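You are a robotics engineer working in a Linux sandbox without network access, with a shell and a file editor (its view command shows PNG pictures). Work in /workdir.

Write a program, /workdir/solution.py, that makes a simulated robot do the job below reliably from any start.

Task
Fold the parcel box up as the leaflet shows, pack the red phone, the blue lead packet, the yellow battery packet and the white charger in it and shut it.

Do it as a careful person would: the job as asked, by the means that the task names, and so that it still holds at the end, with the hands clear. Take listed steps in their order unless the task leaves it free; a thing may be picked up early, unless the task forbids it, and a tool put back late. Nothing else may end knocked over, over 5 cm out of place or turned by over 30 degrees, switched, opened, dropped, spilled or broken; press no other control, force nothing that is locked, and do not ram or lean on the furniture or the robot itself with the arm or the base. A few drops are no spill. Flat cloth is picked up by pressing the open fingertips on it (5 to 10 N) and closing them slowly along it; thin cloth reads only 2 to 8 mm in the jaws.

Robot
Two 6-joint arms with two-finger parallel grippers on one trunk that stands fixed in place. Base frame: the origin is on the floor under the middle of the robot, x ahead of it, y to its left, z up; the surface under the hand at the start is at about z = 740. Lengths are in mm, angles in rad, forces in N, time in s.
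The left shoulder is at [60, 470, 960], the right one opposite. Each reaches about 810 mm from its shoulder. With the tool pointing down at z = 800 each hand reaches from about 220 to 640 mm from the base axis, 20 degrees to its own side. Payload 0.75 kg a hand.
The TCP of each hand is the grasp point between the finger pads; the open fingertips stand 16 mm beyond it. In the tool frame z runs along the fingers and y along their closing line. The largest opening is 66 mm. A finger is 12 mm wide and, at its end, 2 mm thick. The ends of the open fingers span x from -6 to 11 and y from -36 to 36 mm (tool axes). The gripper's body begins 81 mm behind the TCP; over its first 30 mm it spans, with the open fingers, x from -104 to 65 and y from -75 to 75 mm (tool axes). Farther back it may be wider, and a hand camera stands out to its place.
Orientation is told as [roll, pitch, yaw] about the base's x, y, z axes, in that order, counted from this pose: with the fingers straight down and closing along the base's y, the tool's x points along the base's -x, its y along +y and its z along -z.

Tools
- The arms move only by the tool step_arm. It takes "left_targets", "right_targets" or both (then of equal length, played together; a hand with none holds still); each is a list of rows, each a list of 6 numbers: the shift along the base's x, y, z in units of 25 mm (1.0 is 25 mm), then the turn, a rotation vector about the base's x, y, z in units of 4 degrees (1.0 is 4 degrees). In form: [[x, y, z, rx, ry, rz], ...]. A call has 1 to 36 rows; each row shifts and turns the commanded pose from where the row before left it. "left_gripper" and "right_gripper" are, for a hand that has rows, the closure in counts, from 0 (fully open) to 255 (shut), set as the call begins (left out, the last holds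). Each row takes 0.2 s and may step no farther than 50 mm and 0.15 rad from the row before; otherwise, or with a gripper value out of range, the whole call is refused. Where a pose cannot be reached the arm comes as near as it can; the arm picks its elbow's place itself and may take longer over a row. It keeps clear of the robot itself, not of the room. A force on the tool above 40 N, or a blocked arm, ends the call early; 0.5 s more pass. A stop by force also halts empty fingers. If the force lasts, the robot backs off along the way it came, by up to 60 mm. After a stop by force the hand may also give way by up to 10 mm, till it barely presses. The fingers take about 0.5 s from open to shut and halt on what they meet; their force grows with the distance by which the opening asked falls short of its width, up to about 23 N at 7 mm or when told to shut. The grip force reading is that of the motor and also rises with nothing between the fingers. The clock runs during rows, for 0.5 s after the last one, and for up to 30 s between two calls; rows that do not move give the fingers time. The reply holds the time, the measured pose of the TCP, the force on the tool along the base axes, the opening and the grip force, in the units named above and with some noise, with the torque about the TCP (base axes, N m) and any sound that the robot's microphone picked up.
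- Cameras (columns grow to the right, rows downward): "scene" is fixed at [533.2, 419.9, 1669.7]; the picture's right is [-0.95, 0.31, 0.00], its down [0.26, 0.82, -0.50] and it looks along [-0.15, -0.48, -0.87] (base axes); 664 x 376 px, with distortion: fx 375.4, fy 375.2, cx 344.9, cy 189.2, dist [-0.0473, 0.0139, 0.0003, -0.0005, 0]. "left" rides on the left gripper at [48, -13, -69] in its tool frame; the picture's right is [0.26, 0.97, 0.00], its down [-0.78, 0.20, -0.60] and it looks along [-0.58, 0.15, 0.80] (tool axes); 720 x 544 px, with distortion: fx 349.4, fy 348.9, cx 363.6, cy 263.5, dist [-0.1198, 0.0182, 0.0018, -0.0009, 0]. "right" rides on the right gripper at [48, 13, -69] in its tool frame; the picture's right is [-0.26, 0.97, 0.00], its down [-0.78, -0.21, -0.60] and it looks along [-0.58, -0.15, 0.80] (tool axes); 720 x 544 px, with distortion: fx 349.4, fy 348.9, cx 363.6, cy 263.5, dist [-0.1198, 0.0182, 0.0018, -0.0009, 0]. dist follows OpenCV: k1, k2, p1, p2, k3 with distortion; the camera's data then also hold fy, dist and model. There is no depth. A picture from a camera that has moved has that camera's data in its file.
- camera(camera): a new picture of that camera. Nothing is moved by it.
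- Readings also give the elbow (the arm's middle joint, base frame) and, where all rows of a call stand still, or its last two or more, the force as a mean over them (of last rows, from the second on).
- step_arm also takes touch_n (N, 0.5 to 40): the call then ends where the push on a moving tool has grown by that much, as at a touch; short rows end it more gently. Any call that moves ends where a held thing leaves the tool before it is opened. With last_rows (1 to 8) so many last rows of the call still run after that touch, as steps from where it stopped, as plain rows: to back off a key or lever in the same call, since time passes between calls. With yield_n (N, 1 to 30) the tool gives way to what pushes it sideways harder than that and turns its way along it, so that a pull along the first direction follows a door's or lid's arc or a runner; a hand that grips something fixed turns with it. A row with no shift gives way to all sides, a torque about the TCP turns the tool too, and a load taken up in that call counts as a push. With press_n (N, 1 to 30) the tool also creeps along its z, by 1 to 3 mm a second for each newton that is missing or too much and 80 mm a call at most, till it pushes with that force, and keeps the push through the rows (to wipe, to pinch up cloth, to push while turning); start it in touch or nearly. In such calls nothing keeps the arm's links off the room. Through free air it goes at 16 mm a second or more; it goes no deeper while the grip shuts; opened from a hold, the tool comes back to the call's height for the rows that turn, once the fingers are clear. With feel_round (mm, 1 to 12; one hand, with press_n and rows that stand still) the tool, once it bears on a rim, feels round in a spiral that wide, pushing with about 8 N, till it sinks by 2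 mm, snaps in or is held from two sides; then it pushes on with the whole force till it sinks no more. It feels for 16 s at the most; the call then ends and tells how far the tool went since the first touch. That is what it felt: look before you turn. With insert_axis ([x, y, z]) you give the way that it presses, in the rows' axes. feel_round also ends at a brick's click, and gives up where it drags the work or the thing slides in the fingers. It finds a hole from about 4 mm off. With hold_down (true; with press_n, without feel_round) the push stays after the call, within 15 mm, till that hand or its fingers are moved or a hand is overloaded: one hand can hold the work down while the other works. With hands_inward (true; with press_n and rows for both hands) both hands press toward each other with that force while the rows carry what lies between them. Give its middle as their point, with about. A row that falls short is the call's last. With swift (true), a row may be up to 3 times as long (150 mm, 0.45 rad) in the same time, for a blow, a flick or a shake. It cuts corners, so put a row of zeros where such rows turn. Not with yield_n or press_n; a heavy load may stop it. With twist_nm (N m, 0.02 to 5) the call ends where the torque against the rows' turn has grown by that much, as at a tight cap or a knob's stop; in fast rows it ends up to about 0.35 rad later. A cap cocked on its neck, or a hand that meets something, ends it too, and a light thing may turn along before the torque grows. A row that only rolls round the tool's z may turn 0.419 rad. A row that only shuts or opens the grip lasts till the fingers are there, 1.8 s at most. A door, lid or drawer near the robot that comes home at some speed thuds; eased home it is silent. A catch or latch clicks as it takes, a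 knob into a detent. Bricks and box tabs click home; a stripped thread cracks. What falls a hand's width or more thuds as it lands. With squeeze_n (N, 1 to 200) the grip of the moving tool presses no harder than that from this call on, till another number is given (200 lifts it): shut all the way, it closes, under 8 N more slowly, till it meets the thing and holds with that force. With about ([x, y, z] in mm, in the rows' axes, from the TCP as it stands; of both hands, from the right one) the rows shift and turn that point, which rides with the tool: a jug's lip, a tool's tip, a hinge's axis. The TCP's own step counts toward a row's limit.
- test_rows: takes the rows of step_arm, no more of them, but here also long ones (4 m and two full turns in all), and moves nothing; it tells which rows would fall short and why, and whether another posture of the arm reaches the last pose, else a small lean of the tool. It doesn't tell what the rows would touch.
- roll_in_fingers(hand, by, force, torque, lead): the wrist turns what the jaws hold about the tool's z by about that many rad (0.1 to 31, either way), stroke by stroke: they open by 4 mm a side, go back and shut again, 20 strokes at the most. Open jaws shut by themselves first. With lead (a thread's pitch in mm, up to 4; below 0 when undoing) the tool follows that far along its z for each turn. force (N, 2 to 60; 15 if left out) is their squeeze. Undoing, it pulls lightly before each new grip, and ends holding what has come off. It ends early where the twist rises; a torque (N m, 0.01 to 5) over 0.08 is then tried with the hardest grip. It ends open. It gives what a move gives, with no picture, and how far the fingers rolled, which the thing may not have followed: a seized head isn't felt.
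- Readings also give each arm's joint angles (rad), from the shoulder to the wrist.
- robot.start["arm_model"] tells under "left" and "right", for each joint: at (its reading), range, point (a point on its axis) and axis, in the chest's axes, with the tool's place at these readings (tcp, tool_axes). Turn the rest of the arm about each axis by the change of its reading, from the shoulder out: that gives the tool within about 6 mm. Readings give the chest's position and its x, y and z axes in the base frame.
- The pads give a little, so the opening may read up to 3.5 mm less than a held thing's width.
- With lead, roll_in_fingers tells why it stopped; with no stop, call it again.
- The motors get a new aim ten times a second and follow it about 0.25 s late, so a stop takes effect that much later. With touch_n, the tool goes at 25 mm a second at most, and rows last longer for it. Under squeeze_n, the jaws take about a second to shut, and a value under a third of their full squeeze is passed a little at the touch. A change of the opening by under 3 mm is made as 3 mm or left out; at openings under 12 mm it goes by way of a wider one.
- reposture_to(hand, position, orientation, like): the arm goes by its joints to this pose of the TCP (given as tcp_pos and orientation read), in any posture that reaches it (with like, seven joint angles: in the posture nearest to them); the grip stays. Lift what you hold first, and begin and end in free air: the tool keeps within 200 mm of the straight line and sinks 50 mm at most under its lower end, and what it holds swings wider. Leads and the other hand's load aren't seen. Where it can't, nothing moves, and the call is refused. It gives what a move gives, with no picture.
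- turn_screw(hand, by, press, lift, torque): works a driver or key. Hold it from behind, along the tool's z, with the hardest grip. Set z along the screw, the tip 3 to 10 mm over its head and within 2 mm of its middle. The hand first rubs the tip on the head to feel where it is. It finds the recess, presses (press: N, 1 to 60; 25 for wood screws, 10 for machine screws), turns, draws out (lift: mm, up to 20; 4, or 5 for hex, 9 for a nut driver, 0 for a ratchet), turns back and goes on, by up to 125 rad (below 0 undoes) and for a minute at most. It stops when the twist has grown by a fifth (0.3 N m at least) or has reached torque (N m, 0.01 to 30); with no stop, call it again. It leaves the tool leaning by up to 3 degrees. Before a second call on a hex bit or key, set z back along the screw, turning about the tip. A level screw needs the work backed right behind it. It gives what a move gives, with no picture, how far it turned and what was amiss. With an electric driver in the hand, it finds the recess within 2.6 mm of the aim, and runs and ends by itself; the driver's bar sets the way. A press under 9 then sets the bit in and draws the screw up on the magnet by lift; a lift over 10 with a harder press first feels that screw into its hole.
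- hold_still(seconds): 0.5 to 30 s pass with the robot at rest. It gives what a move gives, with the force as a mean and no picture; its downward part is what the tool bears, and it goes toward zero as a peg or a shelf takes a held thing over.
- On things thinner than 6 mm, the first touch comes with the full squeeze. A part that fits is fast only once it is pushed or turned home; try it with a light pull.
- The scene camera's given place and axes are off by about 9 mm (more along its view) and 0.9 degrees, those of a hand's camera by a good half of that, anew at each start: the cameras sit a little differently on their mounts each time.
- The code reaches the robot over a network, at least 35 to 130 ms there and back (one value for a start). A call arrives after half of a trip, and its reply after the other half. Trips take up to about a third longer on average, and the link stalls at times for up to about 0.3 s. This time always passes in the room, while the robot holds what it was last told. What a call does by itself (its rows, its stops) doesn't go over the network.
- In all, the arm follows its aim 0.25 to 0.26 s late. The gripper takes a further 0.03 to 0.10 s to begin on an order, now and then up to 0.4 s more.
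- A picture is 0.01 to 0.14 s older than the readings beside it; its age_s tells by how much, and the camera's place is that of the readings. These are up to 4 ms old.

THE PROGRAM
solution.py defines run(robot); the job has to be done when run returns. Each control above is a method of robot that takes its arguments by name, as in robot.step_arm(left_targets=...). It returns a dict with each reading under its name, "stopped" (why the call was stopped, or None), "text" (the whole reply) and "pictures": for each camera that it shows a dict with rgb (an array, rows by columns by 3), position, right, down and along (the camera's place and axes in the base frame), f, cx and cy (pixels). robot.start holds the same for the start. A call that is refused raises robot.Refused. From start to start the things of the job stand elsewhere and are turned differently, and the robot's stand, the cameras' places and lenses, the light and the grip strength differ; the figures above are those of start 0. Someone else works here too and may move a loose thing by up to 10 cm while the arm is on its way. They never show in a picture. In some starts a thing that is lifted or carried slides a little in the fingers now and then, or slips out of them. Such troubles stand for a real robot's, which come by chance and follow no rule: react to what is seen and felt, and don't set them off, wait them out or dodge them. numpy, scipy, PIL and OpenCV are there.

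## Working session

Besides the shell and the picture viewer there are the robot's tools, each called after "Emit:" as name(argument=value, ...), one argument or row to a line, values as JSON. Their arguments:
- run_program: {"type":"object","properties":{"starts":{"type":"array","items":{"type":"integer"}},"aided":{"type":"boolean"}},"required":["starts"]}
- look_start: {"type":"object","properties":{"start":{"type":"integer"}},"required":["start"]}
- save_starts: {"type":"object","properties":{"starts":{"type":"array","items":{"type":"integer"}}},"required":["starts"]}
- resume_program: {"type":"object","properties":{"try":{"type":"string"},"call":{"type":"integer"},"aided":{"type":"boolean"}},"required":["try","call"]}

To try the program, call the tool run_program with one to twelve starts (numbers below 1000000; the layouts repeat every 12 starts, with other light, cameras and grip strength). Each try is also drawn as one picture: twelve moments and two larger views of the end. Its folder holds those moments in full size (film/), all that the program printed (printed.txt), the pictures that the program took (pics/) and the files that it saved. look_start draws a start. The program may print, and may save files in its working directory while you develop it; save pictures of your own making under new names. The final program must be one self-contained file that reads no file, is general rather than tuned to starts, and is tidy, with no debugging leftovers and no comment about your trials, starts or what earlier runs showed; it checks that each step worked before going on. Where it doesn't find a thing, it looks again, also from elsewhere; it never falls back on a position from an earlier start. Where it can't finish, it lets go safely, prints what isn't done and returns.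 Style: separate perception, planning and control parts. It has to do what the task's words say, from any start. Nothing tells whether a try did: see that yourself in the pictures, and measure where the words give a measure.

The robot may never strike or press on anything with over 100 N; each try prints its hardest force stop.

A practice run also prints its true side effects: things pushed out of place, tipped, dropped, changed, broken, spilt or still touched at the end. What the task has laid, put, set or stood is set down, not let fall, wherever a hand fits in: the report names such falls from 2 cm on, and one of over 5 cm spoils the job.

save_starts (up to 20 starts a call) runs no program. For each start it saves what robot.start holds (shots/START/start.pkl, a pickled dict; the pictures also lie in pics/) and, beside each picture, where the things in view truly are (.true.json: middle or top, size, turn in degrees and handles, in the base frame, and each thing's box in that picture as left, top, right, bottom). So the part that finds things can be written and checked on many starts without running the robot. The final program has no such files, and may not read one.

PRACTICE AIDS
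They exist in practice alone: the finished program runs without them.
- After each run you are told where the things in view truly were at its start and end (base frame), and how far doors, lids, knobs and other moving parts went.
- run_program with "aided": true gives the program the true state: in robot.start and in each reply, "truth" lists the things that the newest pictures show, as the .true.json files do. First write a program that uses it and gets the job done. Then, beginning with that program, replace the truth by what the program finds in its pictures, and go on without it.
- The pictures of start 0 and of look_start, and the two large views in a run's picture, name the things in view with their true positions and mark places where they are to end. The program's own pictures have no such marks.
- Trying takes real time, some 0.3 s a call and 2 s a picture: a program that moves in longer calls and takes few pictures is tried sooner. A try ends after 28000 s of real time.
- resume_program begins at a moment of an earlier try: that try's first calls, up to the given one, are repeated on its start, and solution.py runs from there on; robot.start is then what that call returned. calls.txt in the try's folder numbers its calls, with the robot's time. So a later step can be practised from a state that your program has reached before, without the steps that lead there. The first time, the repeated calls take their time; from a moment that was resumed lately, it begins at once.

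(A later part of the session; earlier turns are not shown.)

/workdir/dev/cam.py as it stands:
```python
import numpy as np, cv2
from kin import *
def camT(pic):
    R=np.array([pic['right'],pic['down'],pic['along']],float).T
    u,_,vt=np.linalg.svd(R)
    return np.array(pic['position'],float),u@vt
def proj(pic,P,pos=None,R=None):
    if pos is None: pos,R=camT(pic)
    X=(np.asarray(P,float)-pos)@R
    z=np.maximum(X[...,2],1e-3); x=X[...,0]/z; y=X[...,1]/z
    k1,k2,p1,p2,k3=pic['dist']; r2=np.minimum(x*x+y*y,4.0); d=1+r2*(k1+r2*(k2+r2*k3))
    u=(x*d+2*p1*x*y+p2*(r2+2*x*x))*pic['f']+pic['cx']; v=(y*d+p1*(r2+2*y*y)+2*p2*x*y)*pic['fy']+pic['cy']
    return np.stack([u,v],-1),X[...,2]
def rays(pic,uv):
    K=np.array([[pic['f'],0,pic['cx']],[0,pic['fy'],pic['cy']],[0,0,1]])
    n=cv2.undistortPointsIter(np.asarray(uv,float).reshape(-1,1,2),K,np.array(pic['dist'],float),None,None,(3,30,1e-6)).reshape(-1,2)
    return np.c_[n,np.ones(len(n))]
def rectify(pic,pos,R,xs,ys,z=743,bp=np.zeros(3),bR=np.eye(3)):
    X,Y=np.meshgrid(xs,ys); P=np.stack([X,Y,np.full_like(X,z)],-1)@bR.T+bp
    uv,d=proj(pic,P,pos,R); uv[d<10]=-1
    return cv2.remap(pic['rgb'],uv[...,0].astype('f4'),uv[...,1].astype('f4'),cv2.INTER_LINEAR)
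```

```bash
cd /workdir; sed -n 1,200p dev/ctl.py; cat dev/exp_survey.py; cat w/p3.py w/p5.py
```

```text
import numpy as np, pickle, os, re
from kin import *
from cam import *
import clear
np.set_printoptions(precision=1,suppress=True,linewidth=200)
TIP=16.
def grav(h,q):
    p,R,pts,axs=fk(h,q,True)
    m=[(1,(pts[1]+pts[2])/2,.8),(2,(pts[2]+pts[3])/2,.35),(3,(pts[3]+pts[4])/2,.4),(4,(pts[4]+pts[5])/2,.15),(5,p+R@[-10,0,-105],.65)]
    return np.array([sum(axs[j]@np.cross(c-pts[j],[0,0,-9.81e-3*w]) for k,c,w in m if k>=j) for j in range(6)])
BG=np.array([0,3.3,1.45,12,13,0])*1e-3
CJ=1/np.array([130,250,400,80,80,10.])
class Arm:
    bias=np.zeros(3)
    def __init__(s,h,r):
        s.h=h; s.off=np.zeros(6); s.mnt=np.zeros(6)
        s.read(r); s.qd=s.q.copy(); s.qe=s.q.copy(); s.F=np.zeros(6); s.dirn=np.zeros(6)
        s.x=np.r_[np.zeros(6),np.array([3.3,21,10,4.3,4.5,5.4])*1e-3]
        s.P=np.diag(np.r_[[5.]*3,[.015]*3,np.array([1,4,3,1.5,2,1.5])*1e-3]**2)
        s.cmd=fk(h,s.q-BG*grav(h,s.q))
    def read(s,r):
        p,R=pose(r,s.h); q0=qread(r,s.h); q=ik(s.h,p,R,q0)
        s.q=q0 if q is None or np.abs(q-q0).max()>.01 else q
        s.width=r[s.h+'_gripper_width']; s.force=np.array(r[s.h+'_ft_force'])
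    def tip(s,q=None):
        p,R=fk(s.h,(s.q if q is None else q)+s.off); return p+TIP*R[:,2]+s.bias,R
    def goal(s): return s.tip(s.qd)
    def solve(s,p,R,near=None):
        q=ik(s.h,np.asarray(p,float)-s.bias-TIP*R[:,2],R,(s.qd if near is None else near)+s.off)
        return None if q is None else q-s.off
    def rows(s,qs):
        out=[]
        for q in qs:
            s.qd=q[:6]; s.F=q[6:]; q=s.qd+CJ*(jac(s.h,s.qd).T@s.F)*1e-3
            s.dirn=np.clip(s.dirn+(q-s.qe)/0.003,-1,1); s.qe=q
            p,R=fk(s.h,q-BG*grav(s.h,q)+s.x[6:]*s.dirn)
            p=p-s.x[:3]; R=R@rm(-s.x[3:6])
            d=p-s.cmd[0]; w=rv(R@s.cmd[1].T); k=max(np.linalg.norm(d)/49,np.linalg.norm(w)/.147,1); d/=k; w/=k
            s.cmd=(s.cmd[0]+d,rm(w)@s.cmd[1])
            out.append([float(v) for v in np.r_[d/25,np.degrees(w)/4]])
        return out
    def resync(s):
        s.cmd=fk(s.h,s.q-BG*grav(s.h,s.q)); s.qd=s.q.copy(); s.qe=s.q.copy(); s.F=np.zeros(6); s.x[:6]=0; s.P[:6]=0; s.P[:,:6]=0; s.P[:6,:6]=np.diag(np.r_[[5.]*3,[.015]*3]**2)
    def learn(s):
        pc,Rc=s.cmd[0]+s.x[:3],s.cmd[1]@rm(s.x[3:6]); qc=ik(s.h,pc,Rc,s.q)
        if qc is None: return
        e=s.q-(qc+BG*grav(s.h,s.q)-s.x[6:]*s.dirn)
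        Ji=np.linalg.inv(jac(s.h,qc)); H=np.c_[Ji[:,:3],Ji[:,3:]@Rc,-np.diag(s.dirn)]
        N=np.diag((np.array([1.3,3,4,3,3.5,3.5])*1e-3)**2+(s.x[6:]*(1-np.abs(s.dirn)))**2)
        K=s.P@H.T@np.linalg.inv(H@s.P@H.T+N); s.x=s.x+K@e; s.P=s.P-K@H@s.P
def lerp(a,b,n):
    w=rv(b[1]@a[1].T)
    return [(a[0]+(np.asarray(b[0])-a[0])*i/n,rm(w*i/n)@a[1]) for i in range(1,n+1)]
class Rig:
    def __init__(s,robot,resume=None):
        s.robot=robot; s.n=0; s.snap={}; s.pics=[]; s.st={}
        s.arm={h:Arm(h,robot.start) for h in('left','right')}
        s.r=robot.start
        if resume:
            s.snap={k:v for k,v in pickle.load(open(f'/workdir/runs/{resume[0]}/snap.pkl','rb')).items() if k<=resume[1]}
            s.n=resume[1]; s.arm,s.st=pickle.loads(s.snap[s.n])
            for a in s.arm.values(): a.F=np.r_[a.F,0,0,0][:6]
    def done(s):
        s.n+=1; s.snap[s.n]=pickle.dumps((s.arm,s.st))
    def save(s):
        pickle.dump(s.snap,open('snap.pkl','wb')); pickle.dump(s.pics,open('pics.pkl','wb'))
    def play(s,qs,grip={},free=(),**kw):
        n=max(len(v) for v in qs.values())
        qs={h:list(v)+[v[-1]]*(n-len(v)) for h,v in qs.items()}
        Q={h:[q[:6]+a.off for q in qs[h]] if h in qs else [a.qd+a.off]*n for h,a in s.arm.items()}; ws={h:max(a.width,66*(1-grip[h]/255) if h in grip else 0) for h,a in s.arm.items()}
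        ks=sorted({*range(0,n,3),n-1}); gp=min(clear.gap(Q['left'][k],Q['right'][k],ws['left'],ws['right']) for k in ks); rm_=np.min([clear.room(h,Q[h][k],ws[h]) for h in qs for k in ks],0)
        if gp<12 or rm_[0]<8 or rm_[1]<0: print(f'  !{s.n+1} gap {gp:.0f} deck {rm_[0]:.0f} table {rm_[1]:.0f}')
        i=0; again=0
        while i<n:
            keep={h:np.r_[a.qd,a.F] for h,a in s.arm.items()}
            a={h+'_targets':s.arm[h].rows(v[i:i+36]) for h,v in qs.items()}
            a.update({h+'_gripper':int(g) for h,g in grip.items()})
            s.r=r=s.robot.step_arm(**a,**kw)
            for h in s.arm: s.arm[h].read(r)
            if r['stopped'] and 'measured one' in r['stopped']:
                for h in s.arm: s.arm[h].resync(); print('   resync',h,s.arm[h].force)
            if i+36>=n and not r['stopped']:
                for h in free: s.arm[h].learn()
            s.done()
            extra=[l for l in r['text'].split('\n') if not l.startswith(('left','right','chest','time','truth','stop'))]
            if r['stopped'] or extra: print('  #%d'%s.n,r['stopped'],extra)
            if r['stopped']:
                if 'left the tool' not in r['stopped'] or again>2: break
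                again+=1; i+=int(re.search(r'row (\d+)',r['stopped']).group(1))-1
                for h in s.arm: qs.setdefault(h,[keep[h]]*n)
            else: i+=36
        return r
    def qpath(s,h,poses,step=8,turn=4):
        a=s.arm[h]; cur=a.goal(); q=a.qd; F0=a.F; out=[]
        for b in poses:
            F=np.zeros(6) if len(b)<3 else np.r_[b[2],0,0,0][:6]; b=(np.asarray(b[0],float),b[1])
            n=int(np.ceil(max(np.linalg.norm((F-F0)[:3])/5,np.linalg.norm(b[0]-cur[0])/step,np.degrees(np.linalg.norm(rv(b[1]@cur[1].T)))/turn,1e-3)))
            for i,(p,R) in enumerate(lerp(cur,b,n)):
                q=a.solve(p,R,q)
                if not ok(q,.02): raise RuntimeError(f'unreachable {h} {p} {q}')
                out.append(np.r_[q,F0+(F-F0)*(i+1)/n])
            cur=b; F0=F
        return out
    def line(s,h,poses,step=8,turn=4,grip=None,free=False,**kw):
        return s.play({h:s.qpath(h,poses,step,turn)},{} if grip is None else {h:grip},[h] if free else [],**kw)
    def jpath(s,h,p,R):
        a=s.arm[h]; q=a.solve(p,R)
        if not ok(q,.02): raise RuntimeError(f'unreachable {h} {p} {q}')
        p0,Ra=a.goal()
        n=int(max(np.abs(q-a.qd).max()/.1,np.linalg.norm(p-p0)/28,np.linalg.norm(rv(R@Ra.T))/.095))+1
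        return [np.r_[a.qd+(q-a.qd)*i/n,np.zeros(6)] for i in range(1,n+1)]
    def go(s,h,p,R,grip=None):
        return s.play({h:s.jpath(h,np.array(p,float),R)},{} if grip is None else {h:grip},[h])
    def look(s,c,tag=''):
        r=s.robot.camera(camera=c); s.done(); pic=r['pictures'][c]
        s.truth={t['name'].replace('parcel box ',''):t for t in r.get('truth',[])}
        s.pics.append(dict(c=c,pic=pic,tag=f'{s.n} {tag}',q={h:a.q.copy() for h,a in s.arm.items()},tip={h:a.tip() for h,a in s.arm.items()},width={h:a.width for h,a in s.arm.items()},truth=s.truth))
        return pic
    def say(s,tag,h,truth=True):
        a=s.arm[h]; p,R=a.tip(); g=a.goal()
        t={x['name'].replace('parcel box ',''):x for x in s.r.get('truth',[])}
        b=t.get('parcel box',{})
        print(f'#{s.n}',tag,h[0],p,'err',p-g[0],'F',a.force,'w',a.width,'g',s.r[h+'_grasp_force'],*((b.get('centre'),b.get('yaw'),b.get('tilt'),' '.join(f"{''.join(w[0] for w in k.split()) if ' ' in k else k}={v['now']:.0f}" for k,v in sorted(t.items()) if abs(v.get('now',0))>1.5)) if truth else ()))
def tool(az,tilt,spin=0):
    """fingers lean by tilt from straight down toward azimuth az; spin 0: camera on the trailing (lower) side, closing line level"""
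    return Rz(az)@Ry(-tilt)@Rz(spin)@R0
def cal7(g):
    g.arm['right'].off=np.array([-7.3,-.7,-4.3,68.5,-27.2,-70.8])*1e-3; g.arm['right'].mnt=np.array([3,.1,-6.9,-.0066,-.0021,-.0064])
    g.arm['left'].off=np.array([18.7,4.7,-.2,-70.3,12.6,-15.2])*1e-3; g.arm['left'].mnt=np.array([-4,6,6.3,.0019,-.0018,-.004])
CAMP={'right':np.array([47.9,12.9,-69.6]),'left':np.array([47.2,-12.8,-69.8])}
def truecam(e,mnt,off):
    h=e['c']; p,R=fk(h,e['q'][h]); cp,cR=camT(e['pic']); mp=R.T@(cp-p); mR=R.T@cR
    p,R=fk(h,e['q'][h]+off)
    return p+R@(mp+mnt[:3]),R@rm(mnt[3:])@mR
def at(p,R,pt=(0,0,0),F=(0,0,0)): return (np.asarray(p,float)-R@np.asarray(pt,float),R,np.r_[F,np.cross(R@(np.asarray(pt,float)+[0,0,TIP]),F)])
def boxpose(g,c='scene'):
    g.look(c); b=g.truth['parcel box']; g.st['bp']=np.array(b['centre'][:2]+[740.]); g.st['yaw']=b['yaw']
def B(g,x,y,z): return g.st['bp']+Rz(g.st['yaw'])@np.array([x,y,z],float)
def T(g,az,tilt,spin=0): return tool(az+g.st['yaw'],tilt,spin)

def low(R,w=66):
    """lowest fingertip corner (tool frame)"""
    c=np.array([[x,y*(w/2+e),0] for x in (-3,9) for y in (-1,1) for e in (0,2)]); z=c@R[2]
    return c[z<z.min()+.3].mean(0)
def V(g,x,y,z): return Rz(g.st['yaw'])@np.array([x,y,z],float)
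def press(g,h,p,R,F=12,w=66,grip=0):
    pt=low(R,w); pt[1]*=abs(R[2,1])>.02
    g.go(h,*at(p+[0,0,70],R,pt)[:2],grip=grip)
    g.line(h,[at(p+[0,0,8],R,pt)],step=12,free=True)
    g.line(h,[at(p,R,pt),at(p,R,pt,(0,0,-F))],step=4)
def rise(g,h,dz=70,**k):
    p,R=g.arm[h].goal(); g.line(h,[(p,R),(p+[0,0,dz],R)],step=15,free=True,**k)
def drag(g,h,C,yaw,F=12):
    p,R=g.arm[h].goal(); M=Rz(yaw-g.st['yaw']); C=np.array([*C,740.]); n=8; w=rv(M); ps=[]
    for i in range(1,n+1):
        Mi=rm(w*i/n); ps.append([g.st['bp']+(C-g.st['bp'])*i/n+Mi@(p-g.st['bp']),Mi@R])
    d=ps[-1][0]-p; d=d/max(np.linalg.norm(d),15)*.35*F
    g.line(h,[(a,b,d+[0,0,-F]) for a,b in ps]+[(*ps[-1],(0,0,-F))])
    g.st['bp']=C; g.st['yaw']=yaw
def setF(g,h,F):
    p,R=g.arm[h].goal(); return g.qpath(h,[(p,R,F)])

def sync(g):
    t={x['name'].replace('parcel box ',''):x for x in g.r.get('truth',[])}
    if 'parcel box' in t: b=t['parcel box']; g.st['bp']=np.array(b['centre'][:2]+[740.]); g.st['yaw']=b['yaw']
    else: print('no truth')
def W(g,p,R,pt=(0,0,0),F=(0,0,0)):
    M=Rz(g.st['yaw']); return at(g.st['bp']+M@np.asarray(p,float),M@R,pt,M@np.asarray(F,float))
def count(w): return int(np.clip(255*(1-w/66),0,255))
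def hand(az,roll,flip,lean=0):
    """closing line toward azimuth az; roll>0 moves the wrist against az; flip=+1: camera looks to the left of az"""
    return Rz(az)@Ry(-roll)@tool(90*flip,lean)
def fold(g,h,H,az,L,flip,rounds,tag='',z=2.6):
    n=Rz(az)@np.array([1.,0,0]); H=np.array([*H,z])
    def PB(ro,w,F,d,dz=0):
        R=hand(az,ro,flip); return W(g,H-n*(d+1)+[0,0,dz],R,(3,-np.sign(R[:,1]@n)*(w/2+1),0),(0,0,-F))
    a=g.arm[h]
    for i,(d,sq,ro,wend,hold) in enumerate(rounds):
        if i==0:
            g.go(h,*PB(-2,66,0,d,70)[:2],grip=0); g.line(h,[PB(-2,66,0,d,8)],free=True,step=12)
            g.line(h,[PB(-2,66,0,d),PB(-2,66,20,d)],step=3)
            w=L+d; g.line(h,[PB(-2,w,22,d)]*4,grip=count(w-11),squeeze_n=sq); g.say(tag+' shut',h); print('d',a.width+1.7-L)
            w=a.width+1; g.line(h,[PB(ro,w,22,d)],turn=4)
        else:
            sync(g)
            g.line(h,[PB(0,66,0,d,2),PB(0,66,0,d),PB(0,66,18,d)],step=4); g.say(tag+' down',h)
            g.line(h,[PB(r,w,18,d) for r,w in zip(np.linspace(0,ro,13)[[0,0,0,1,2,3,4,5,6,7,8,9,10,11,12]],np.interp(range(15),[0,3,8,14],[66,60,(54+wend)/2+3,wend]))]+[PB(ro,wend,18,d)]*int(hold*5),grip=count(wend-12),squeeze_n=sq)
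            w=a.width
        g.say(tag+' top',h)
        if i and 0: g.look(h)
        g.line(h,[PB(ro*.8,min(w+25,66),0,d,1),PB(ro*.6,66,0,d,2),PB(0,66,0,d,4)],grip=0,turn=7,step=20); g.say(tag+' rel',h)
    g.line(h,[PB(0,66,0,d,80)],step=15,free=True)

def hold(g,h,xy,az,lean=33,F=22,w=66,z=2.6):
    R=tool(az,lean); pt=(9 if lean>3 else 3,0,0); P=lambda dz,F=0:W(g,[*xy,z+dz],R,pt,(0,0,-F))
    g.go(h,*P(75)[:2],grip=count(w)); g.line(h,[P(8)],step=12,free=True); g.line(h,[P(0),P(0,F)],step=4)
def lift(g,h,H,az,L,flip,tag='',z=2.6,ro=27,sq=16,wait=3,d=None):
    n=Rz(az)@np.array([1.,0,0]); H=np.array([*H,z]); a=g.arm[h]
    if d is None: d=min((66-L)/2,7)
    def PB(ro,w,F,dz=0):
import sys; exec(open('/workdir/dev/lib.py').read())
def tool(az,lean=0,spin=0): return yaw(az)@pitch(-lean)@yaw(spin)@DOWN
def run(robot):
    A={h:Arm(h,robot.start) for h in SIDES}; out=[]; log=[]
    def step(h,qs,tag):
        a=A[h]; rows=[];cm=[]
        for q in qs: rows.append(a.row(q,np.zeros(6))); cm.append((a.command,a.goal,a.slip))
        for i in range(0,len(rows),36): r=robot.step_arm(**{h+'_targets':rows[i:i+36]})
        for x in A.values(): x.read(r)
        log.append(dict(h=h,tag=tag,cm=cm,q=a.q,x=a.x.copy(),stopped=r['stopped'])); return r
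    def go(h,p,R):
        a=A[h]; q=joints_for(h,Pose(np.array(p,float),R)); t=tip_pose(h,a.goal)
        n=int(max(np.abs(q-a.goal).max()/.1,np.linalg.norm(t.p-p)/28,np.linalg.norm(turn_vector(R@t.R.T))/.095))+1
        step(h,[a.goal+(q-a.goal)*i/n for i in range(1,n+1)],'go'); a.learn()
    def look(h):
        r=robot.camera(camera=h); out.append(dict(c=h,pic=r['pictures'][h],q={s:A[s].q for s in SIDES},width={s:A[s].width for s in SIDES},truth=r.get('truth')))
    for h in SIDES: out.append(dict(c=h,pic=robot.start['pictures'][h],q={s:A[s].q for s in SIDES},width={s:A[s].width for s in SIDES},truth=robot.start.get('truth')))
    for h,p,az,lean in (('right',(450,-100,1000),180,0),('right',(420,-400,1050),90,0),('right',(380,-260,1050),-90,0),('left',(420,60,1000),-90,5),('left',(380,330,1040),-90,0),('left',(480,200,1040),0,0),('left',(430,150,1040),90,0)):
        go(h,p,tool(az,lean)); look(h)
    pickle.dump(out,open('survey.pkl','wb'))
    if abs(sum(robot.start['left_tcp_pos'])*10)%3<1.5 or 1:
        rng=np.random.default_rng(1); h='right'; a=A[h]
        for k in range(14):
            c=np.array([rng.uniform(330,480),rng.uniform(-200,-50),870]); R=tool(rng.choice([0,90,-90]),0); go(h,c,R)
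            if k%2: step(h,[a.goal]*3,'wait'); step(h,[a.goal]*8,'wait2')
            for d,pace in ((rng.normal(0,12,3)*[1,1,0]+[0,0,-55],12),(np.array([0,0,-9.]),3),(rng.normal(0,10,3),6)):
                n=int(np.linalg.norm(d)/pace)+1; step(h,[joints_for(h,Pose(c+d*i/n,R)) for i in range(1,n+1)],f'line{pace}'); c=c+d
                if k%2: step(h,[a.goal]*3,'wait')
    pickle.dump(log,open('track.pkl','wb'))
exec(open('/workdir/dev/lib.py').read())
ims=[]
for s in map(int,sys.argv[1:]):
    D,V=views_of('051',s); b=Belief(); t0=time.time()
    for v in V[:2]: b.fit_fingers(v)
    n=b.find_blank(V); T=truth0(s); tr=T['parcel box']
    print(s,'n %.0f'%n,b.spot-[*tr['centre'][:2],0]-[0,0,tr['yaw']%360],b.x[HEIGHT].round(1),'t %.1f'%(time.time()-t0),[ '%d/%d'%(x[1][x[0].on_table].sum(),x[0].on_table.sum()) for x in (b.support(v,b.x) for v in V)],flush=True)
    pickle.dump((b.x,b.P),open(f'w/belief{s}.pkl','wb'))
exec(open('/workdir/dev/lib.py').read())
ims=[]
for s in map(int,sys.argv[1:]):
    D,V=views_of('051',s); b=Belief(); b.x,b.P=pickle.load(open(f'w/belief{s}.pkl','rb')); T=truth0(s)
    for e in D:
        for t in e['truth'] or []: T.setdefault(t['name'],t)
    t0=time.time(); off=b.spot[:2]-T['parcel box']['centre'][:2]; b.map_table(V); o=[]
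    for name in THINGS:
        tr=T[name]
        if b.find_on_table(name,V): r=b.things[name]; o.append('%.0f,%.0f,%.0f'%(*(r[:2]-tr['centre'][:2]-off),wrap(2*(r[2]-tr['yaw']))/2))
        else: o.append('none')
    b.map_table(V); print(s,o,'t %.1f'%(time.time()-t0),flush=True)
    pickle.dump((b.x,b.P,b.things,vars(b.table)),open(f'w/scene{s}.pkl','wb'))
```

```bash
cd /workdir; cat w/k4.py; cat solution.py; ls runs | tail -20; ls runs/051_start0; tail -5 runs/051_start0/printed.txt
```

```text
exec(open('/workdir/dev/lib.py').read())
np.set_printoptions(precision=2)
D=[]
for s in (1,8):
    L=[e for e in pickle.load(open(f'runs/052_start{s}/track.pkl','rb')) if e['h']=='right' and 'wait' not in e['tag']]
    D.append(('right',[(e['q'],Pose(*e['cm'][-1][0]),e['cm'][-1][2],e['tag']) for e in L]))
sys.path.insert(0,'dev'); import ctl
for run in('050_start3','050_start9'):
    S=pickle.load(open(f'runs/{run}/snap.pkl','rb')); prev={}; d={'left':[],'right':[]}
    for n in sorted(S):
        for h,a in pickle.loads(S[n])[0].items():
            if h in prev and np.abs(prev[h].x-a.x).max()>0 and not a.F.any(): d[h].append((a.q,Pose(*a.cmd),a.dirn,'go'))
            prev[h]=a
    for h in d: D.append((h,d[h]))
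def ev(joint,rot,pos,load,loc,sagsig=0):
    out=[]
    for h,d in D:
        x=np.r_[np.zeros(6),Arm.FRICTION,np.zeros(3),np.zeros(6)]; P=np.diag(np.r_[[5.]*3,[.015]*3,.25*Arm.FRICTION,[loc]*3,sagsig*Arm.SAG]**2); E=[]; pq=d[0][0]
        for q,cmd,slip,tag in d:
            f=np.exp(-np.linalg.norm((q-pq)[:3])/.5); pq=q; x[12:15]*=f; P[12:15]*=f; P[:,12:15]*=f; P[12:15,12:15]+=np.eye(3)*loc**2*(1-f*f)
            c=Pose(cmd.p+x[:3]+x[12:15],cmd.R@turn(x[3:6])); told=joints_at_tcp(h,c,q); G=weight_torques(h,q); sl=slip.copy(); sl[1]*=1+load*(abs(G[1])/6.5-1)
            miss=q-(told+(Arm.SAG+x[15:])*G-x[6:12]*sl); J=jacobian(h,told); Ji=np.linalg.pinv(J); E.append((J@miss)[:3])
            H=np.c_[Ji[:,:3],Ji[:,3:]@c.R,-np.diag(sl),Ji[:,:3],np.diag(G)]
            N=np.diag((joint*1e-3)**2+(x[6:12]*(1-np.abs(slip)))**2)+Ji@np.diag([pos]*3+[rot]*3)**2@Ji.T
            K=P@H.T@np.linalg.inv(H@P@H.T+N); x=x+K@miss; P=P-K@H@P
        E=np.array(E); out.append(np.sqrt((E[4:]**2).mean(0)))
    out=np.array(out); return out[:2].mean(0),out[2:].mean(0),x[6:12]*1e3
j0=np.array([1.3,3,4,3,3.5,3.5]); j1=np.array([1,2,2,1.5,2,2.])
for a in ((j0,0,0,0,0),(j1,.005,.3,0,0),(j1,.005,.3,.55,0),(j1,.005,.3,.55,.7),(j1,.005,.3,.55,1.2),(j1*.6,.005,.4,.55,.7),(j1,.005,.3,.55,.7,.15),(j1,.005,.3,.8,.7,.15)): print(a[1:],*ev(*a))
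print([weight_torques('right',e[0])[1].round(1) for e in D[2][1][::4]])
import sys; exec(open('/workdir/dev/lib.py').read())
def tool(az,lean=0,spin=0): return yaw(az)@pitch(-lean)@yaw(spin)@DOWN
def run(robot):
    A={h:Arm(h,robot.start) for h in SIDES}; out=[]; log=[]
    def step(h,qs,tag):
        a=A[h]; rows=[];cm=[]
        for q in qs: rows.append(a.row(q,np.zeros(6))); cm.append((tuple(a.command),a.goal,a.slip))
        for i in range(0,len(rows),36): r=robot.step_arm(**{h+'_targets':rows[i:i+36]})
        for x in A.values(): x.read(r)
        log.append(dict(h=h,tag=tag,cm=cm,q=a.q,x=a.x.copy(),stopped=r['stopped'])); return r
    def go(h,p,R):
        a=A[h]; q=joints_for(h,Pose(np.array(p,float),R)); t=tip_pose(h,a.goal)
        n=int(max(np.abs(q-a.goal).max()/.1,np.linalg.norm(t.p-p)/28,np.linalg.norm(turn_vector(R@t.R.T))/.095))+1
        step(h,[a.goal+(q-a.goal)*i/n for i in range(1,n+1)],'go'); a.learn()
    def look(h):
        r=robot.camera(camera=h); out.append(dict(c=h,pic=r['pictures'][h],q={s:A[s].q for s in SIDES},width={s:A[s].width for s in SIDES},truth=r.get('truth')))
    for h in SIDES: out.append(dict(c=h,pic=robot.start['pictures'][h],q={s:A[s].q for s in SIDES},width={s:A[s].width for s in SIDES},truth=robot.start.get('truth')))
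    for h,p,az,lean in (('right',(450,-100,1000),180,0),('right',(420,-400,1050),90,0),('right',(380,-260,1050),-90,0),('left',(420,60,1000),-90,5),('left',(380,330,1040),-90,0),('left',(480,200,1040),0,0),('left',(430,150,1040),90,0)):
        go(h,p,tool(az,lean))
    if abs(sum(robot.start['left_tcp_pos'])*10)%3<1.5 or 1:
        rng=np.random.default_rng(1); h='right'; a=A[h]
        for k in range(24):
            c=np.array([rng.uniform(330,480),rng.uniform(-200,-50),870]); R=tool(rng.choice([0,90,-90]),0); go(h,c,R)
            if k%2: step(h,[a.goal]*3,'wait'); step(h,[a.goal]*8,'wait2')
            for d,pace in ((rng.normal(0,12,3)*[1,1,0]+[0,0,-55],12),(np.array([0,0,-9.]),3),(rng.normal(0,10,3),6)):
                n=int(np.linalg.norm(d)/pace)+1; step(h,[joints_for(h,Pose(c+d*i/n,R)) for i in range(1,n+1)],f'line{pace}'); c=c+d
                if k%2: step(h,[a.goal]*3,'wait')
    pickle.dump(log,open('track.pkl','wb'))
046_start7
047_start7
048_start7
049_start7
050_start3
050_start9
051_start0
051_start1
051_start10
051_start11
051_start2
051_start3
051_start4
051_start5
051_start6
051_start7
051_start8
051_start9
052_start1
052_start8
calls.txt
film
film.png
pics
printed.txt
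solution.py
survey.pkl
track.pkl
  File "solution.py", line 29, in run
    pickle.dump(log,open('track.pkl','wb'))
    ~~~~~~~~~~~^^^^^^^^^^^^^^^^^^^^^^^^^^^^
_pickle.PicklingError: Can't pickle <class '<run_path>.Pose'>: import of module '<run_path>' failed
```

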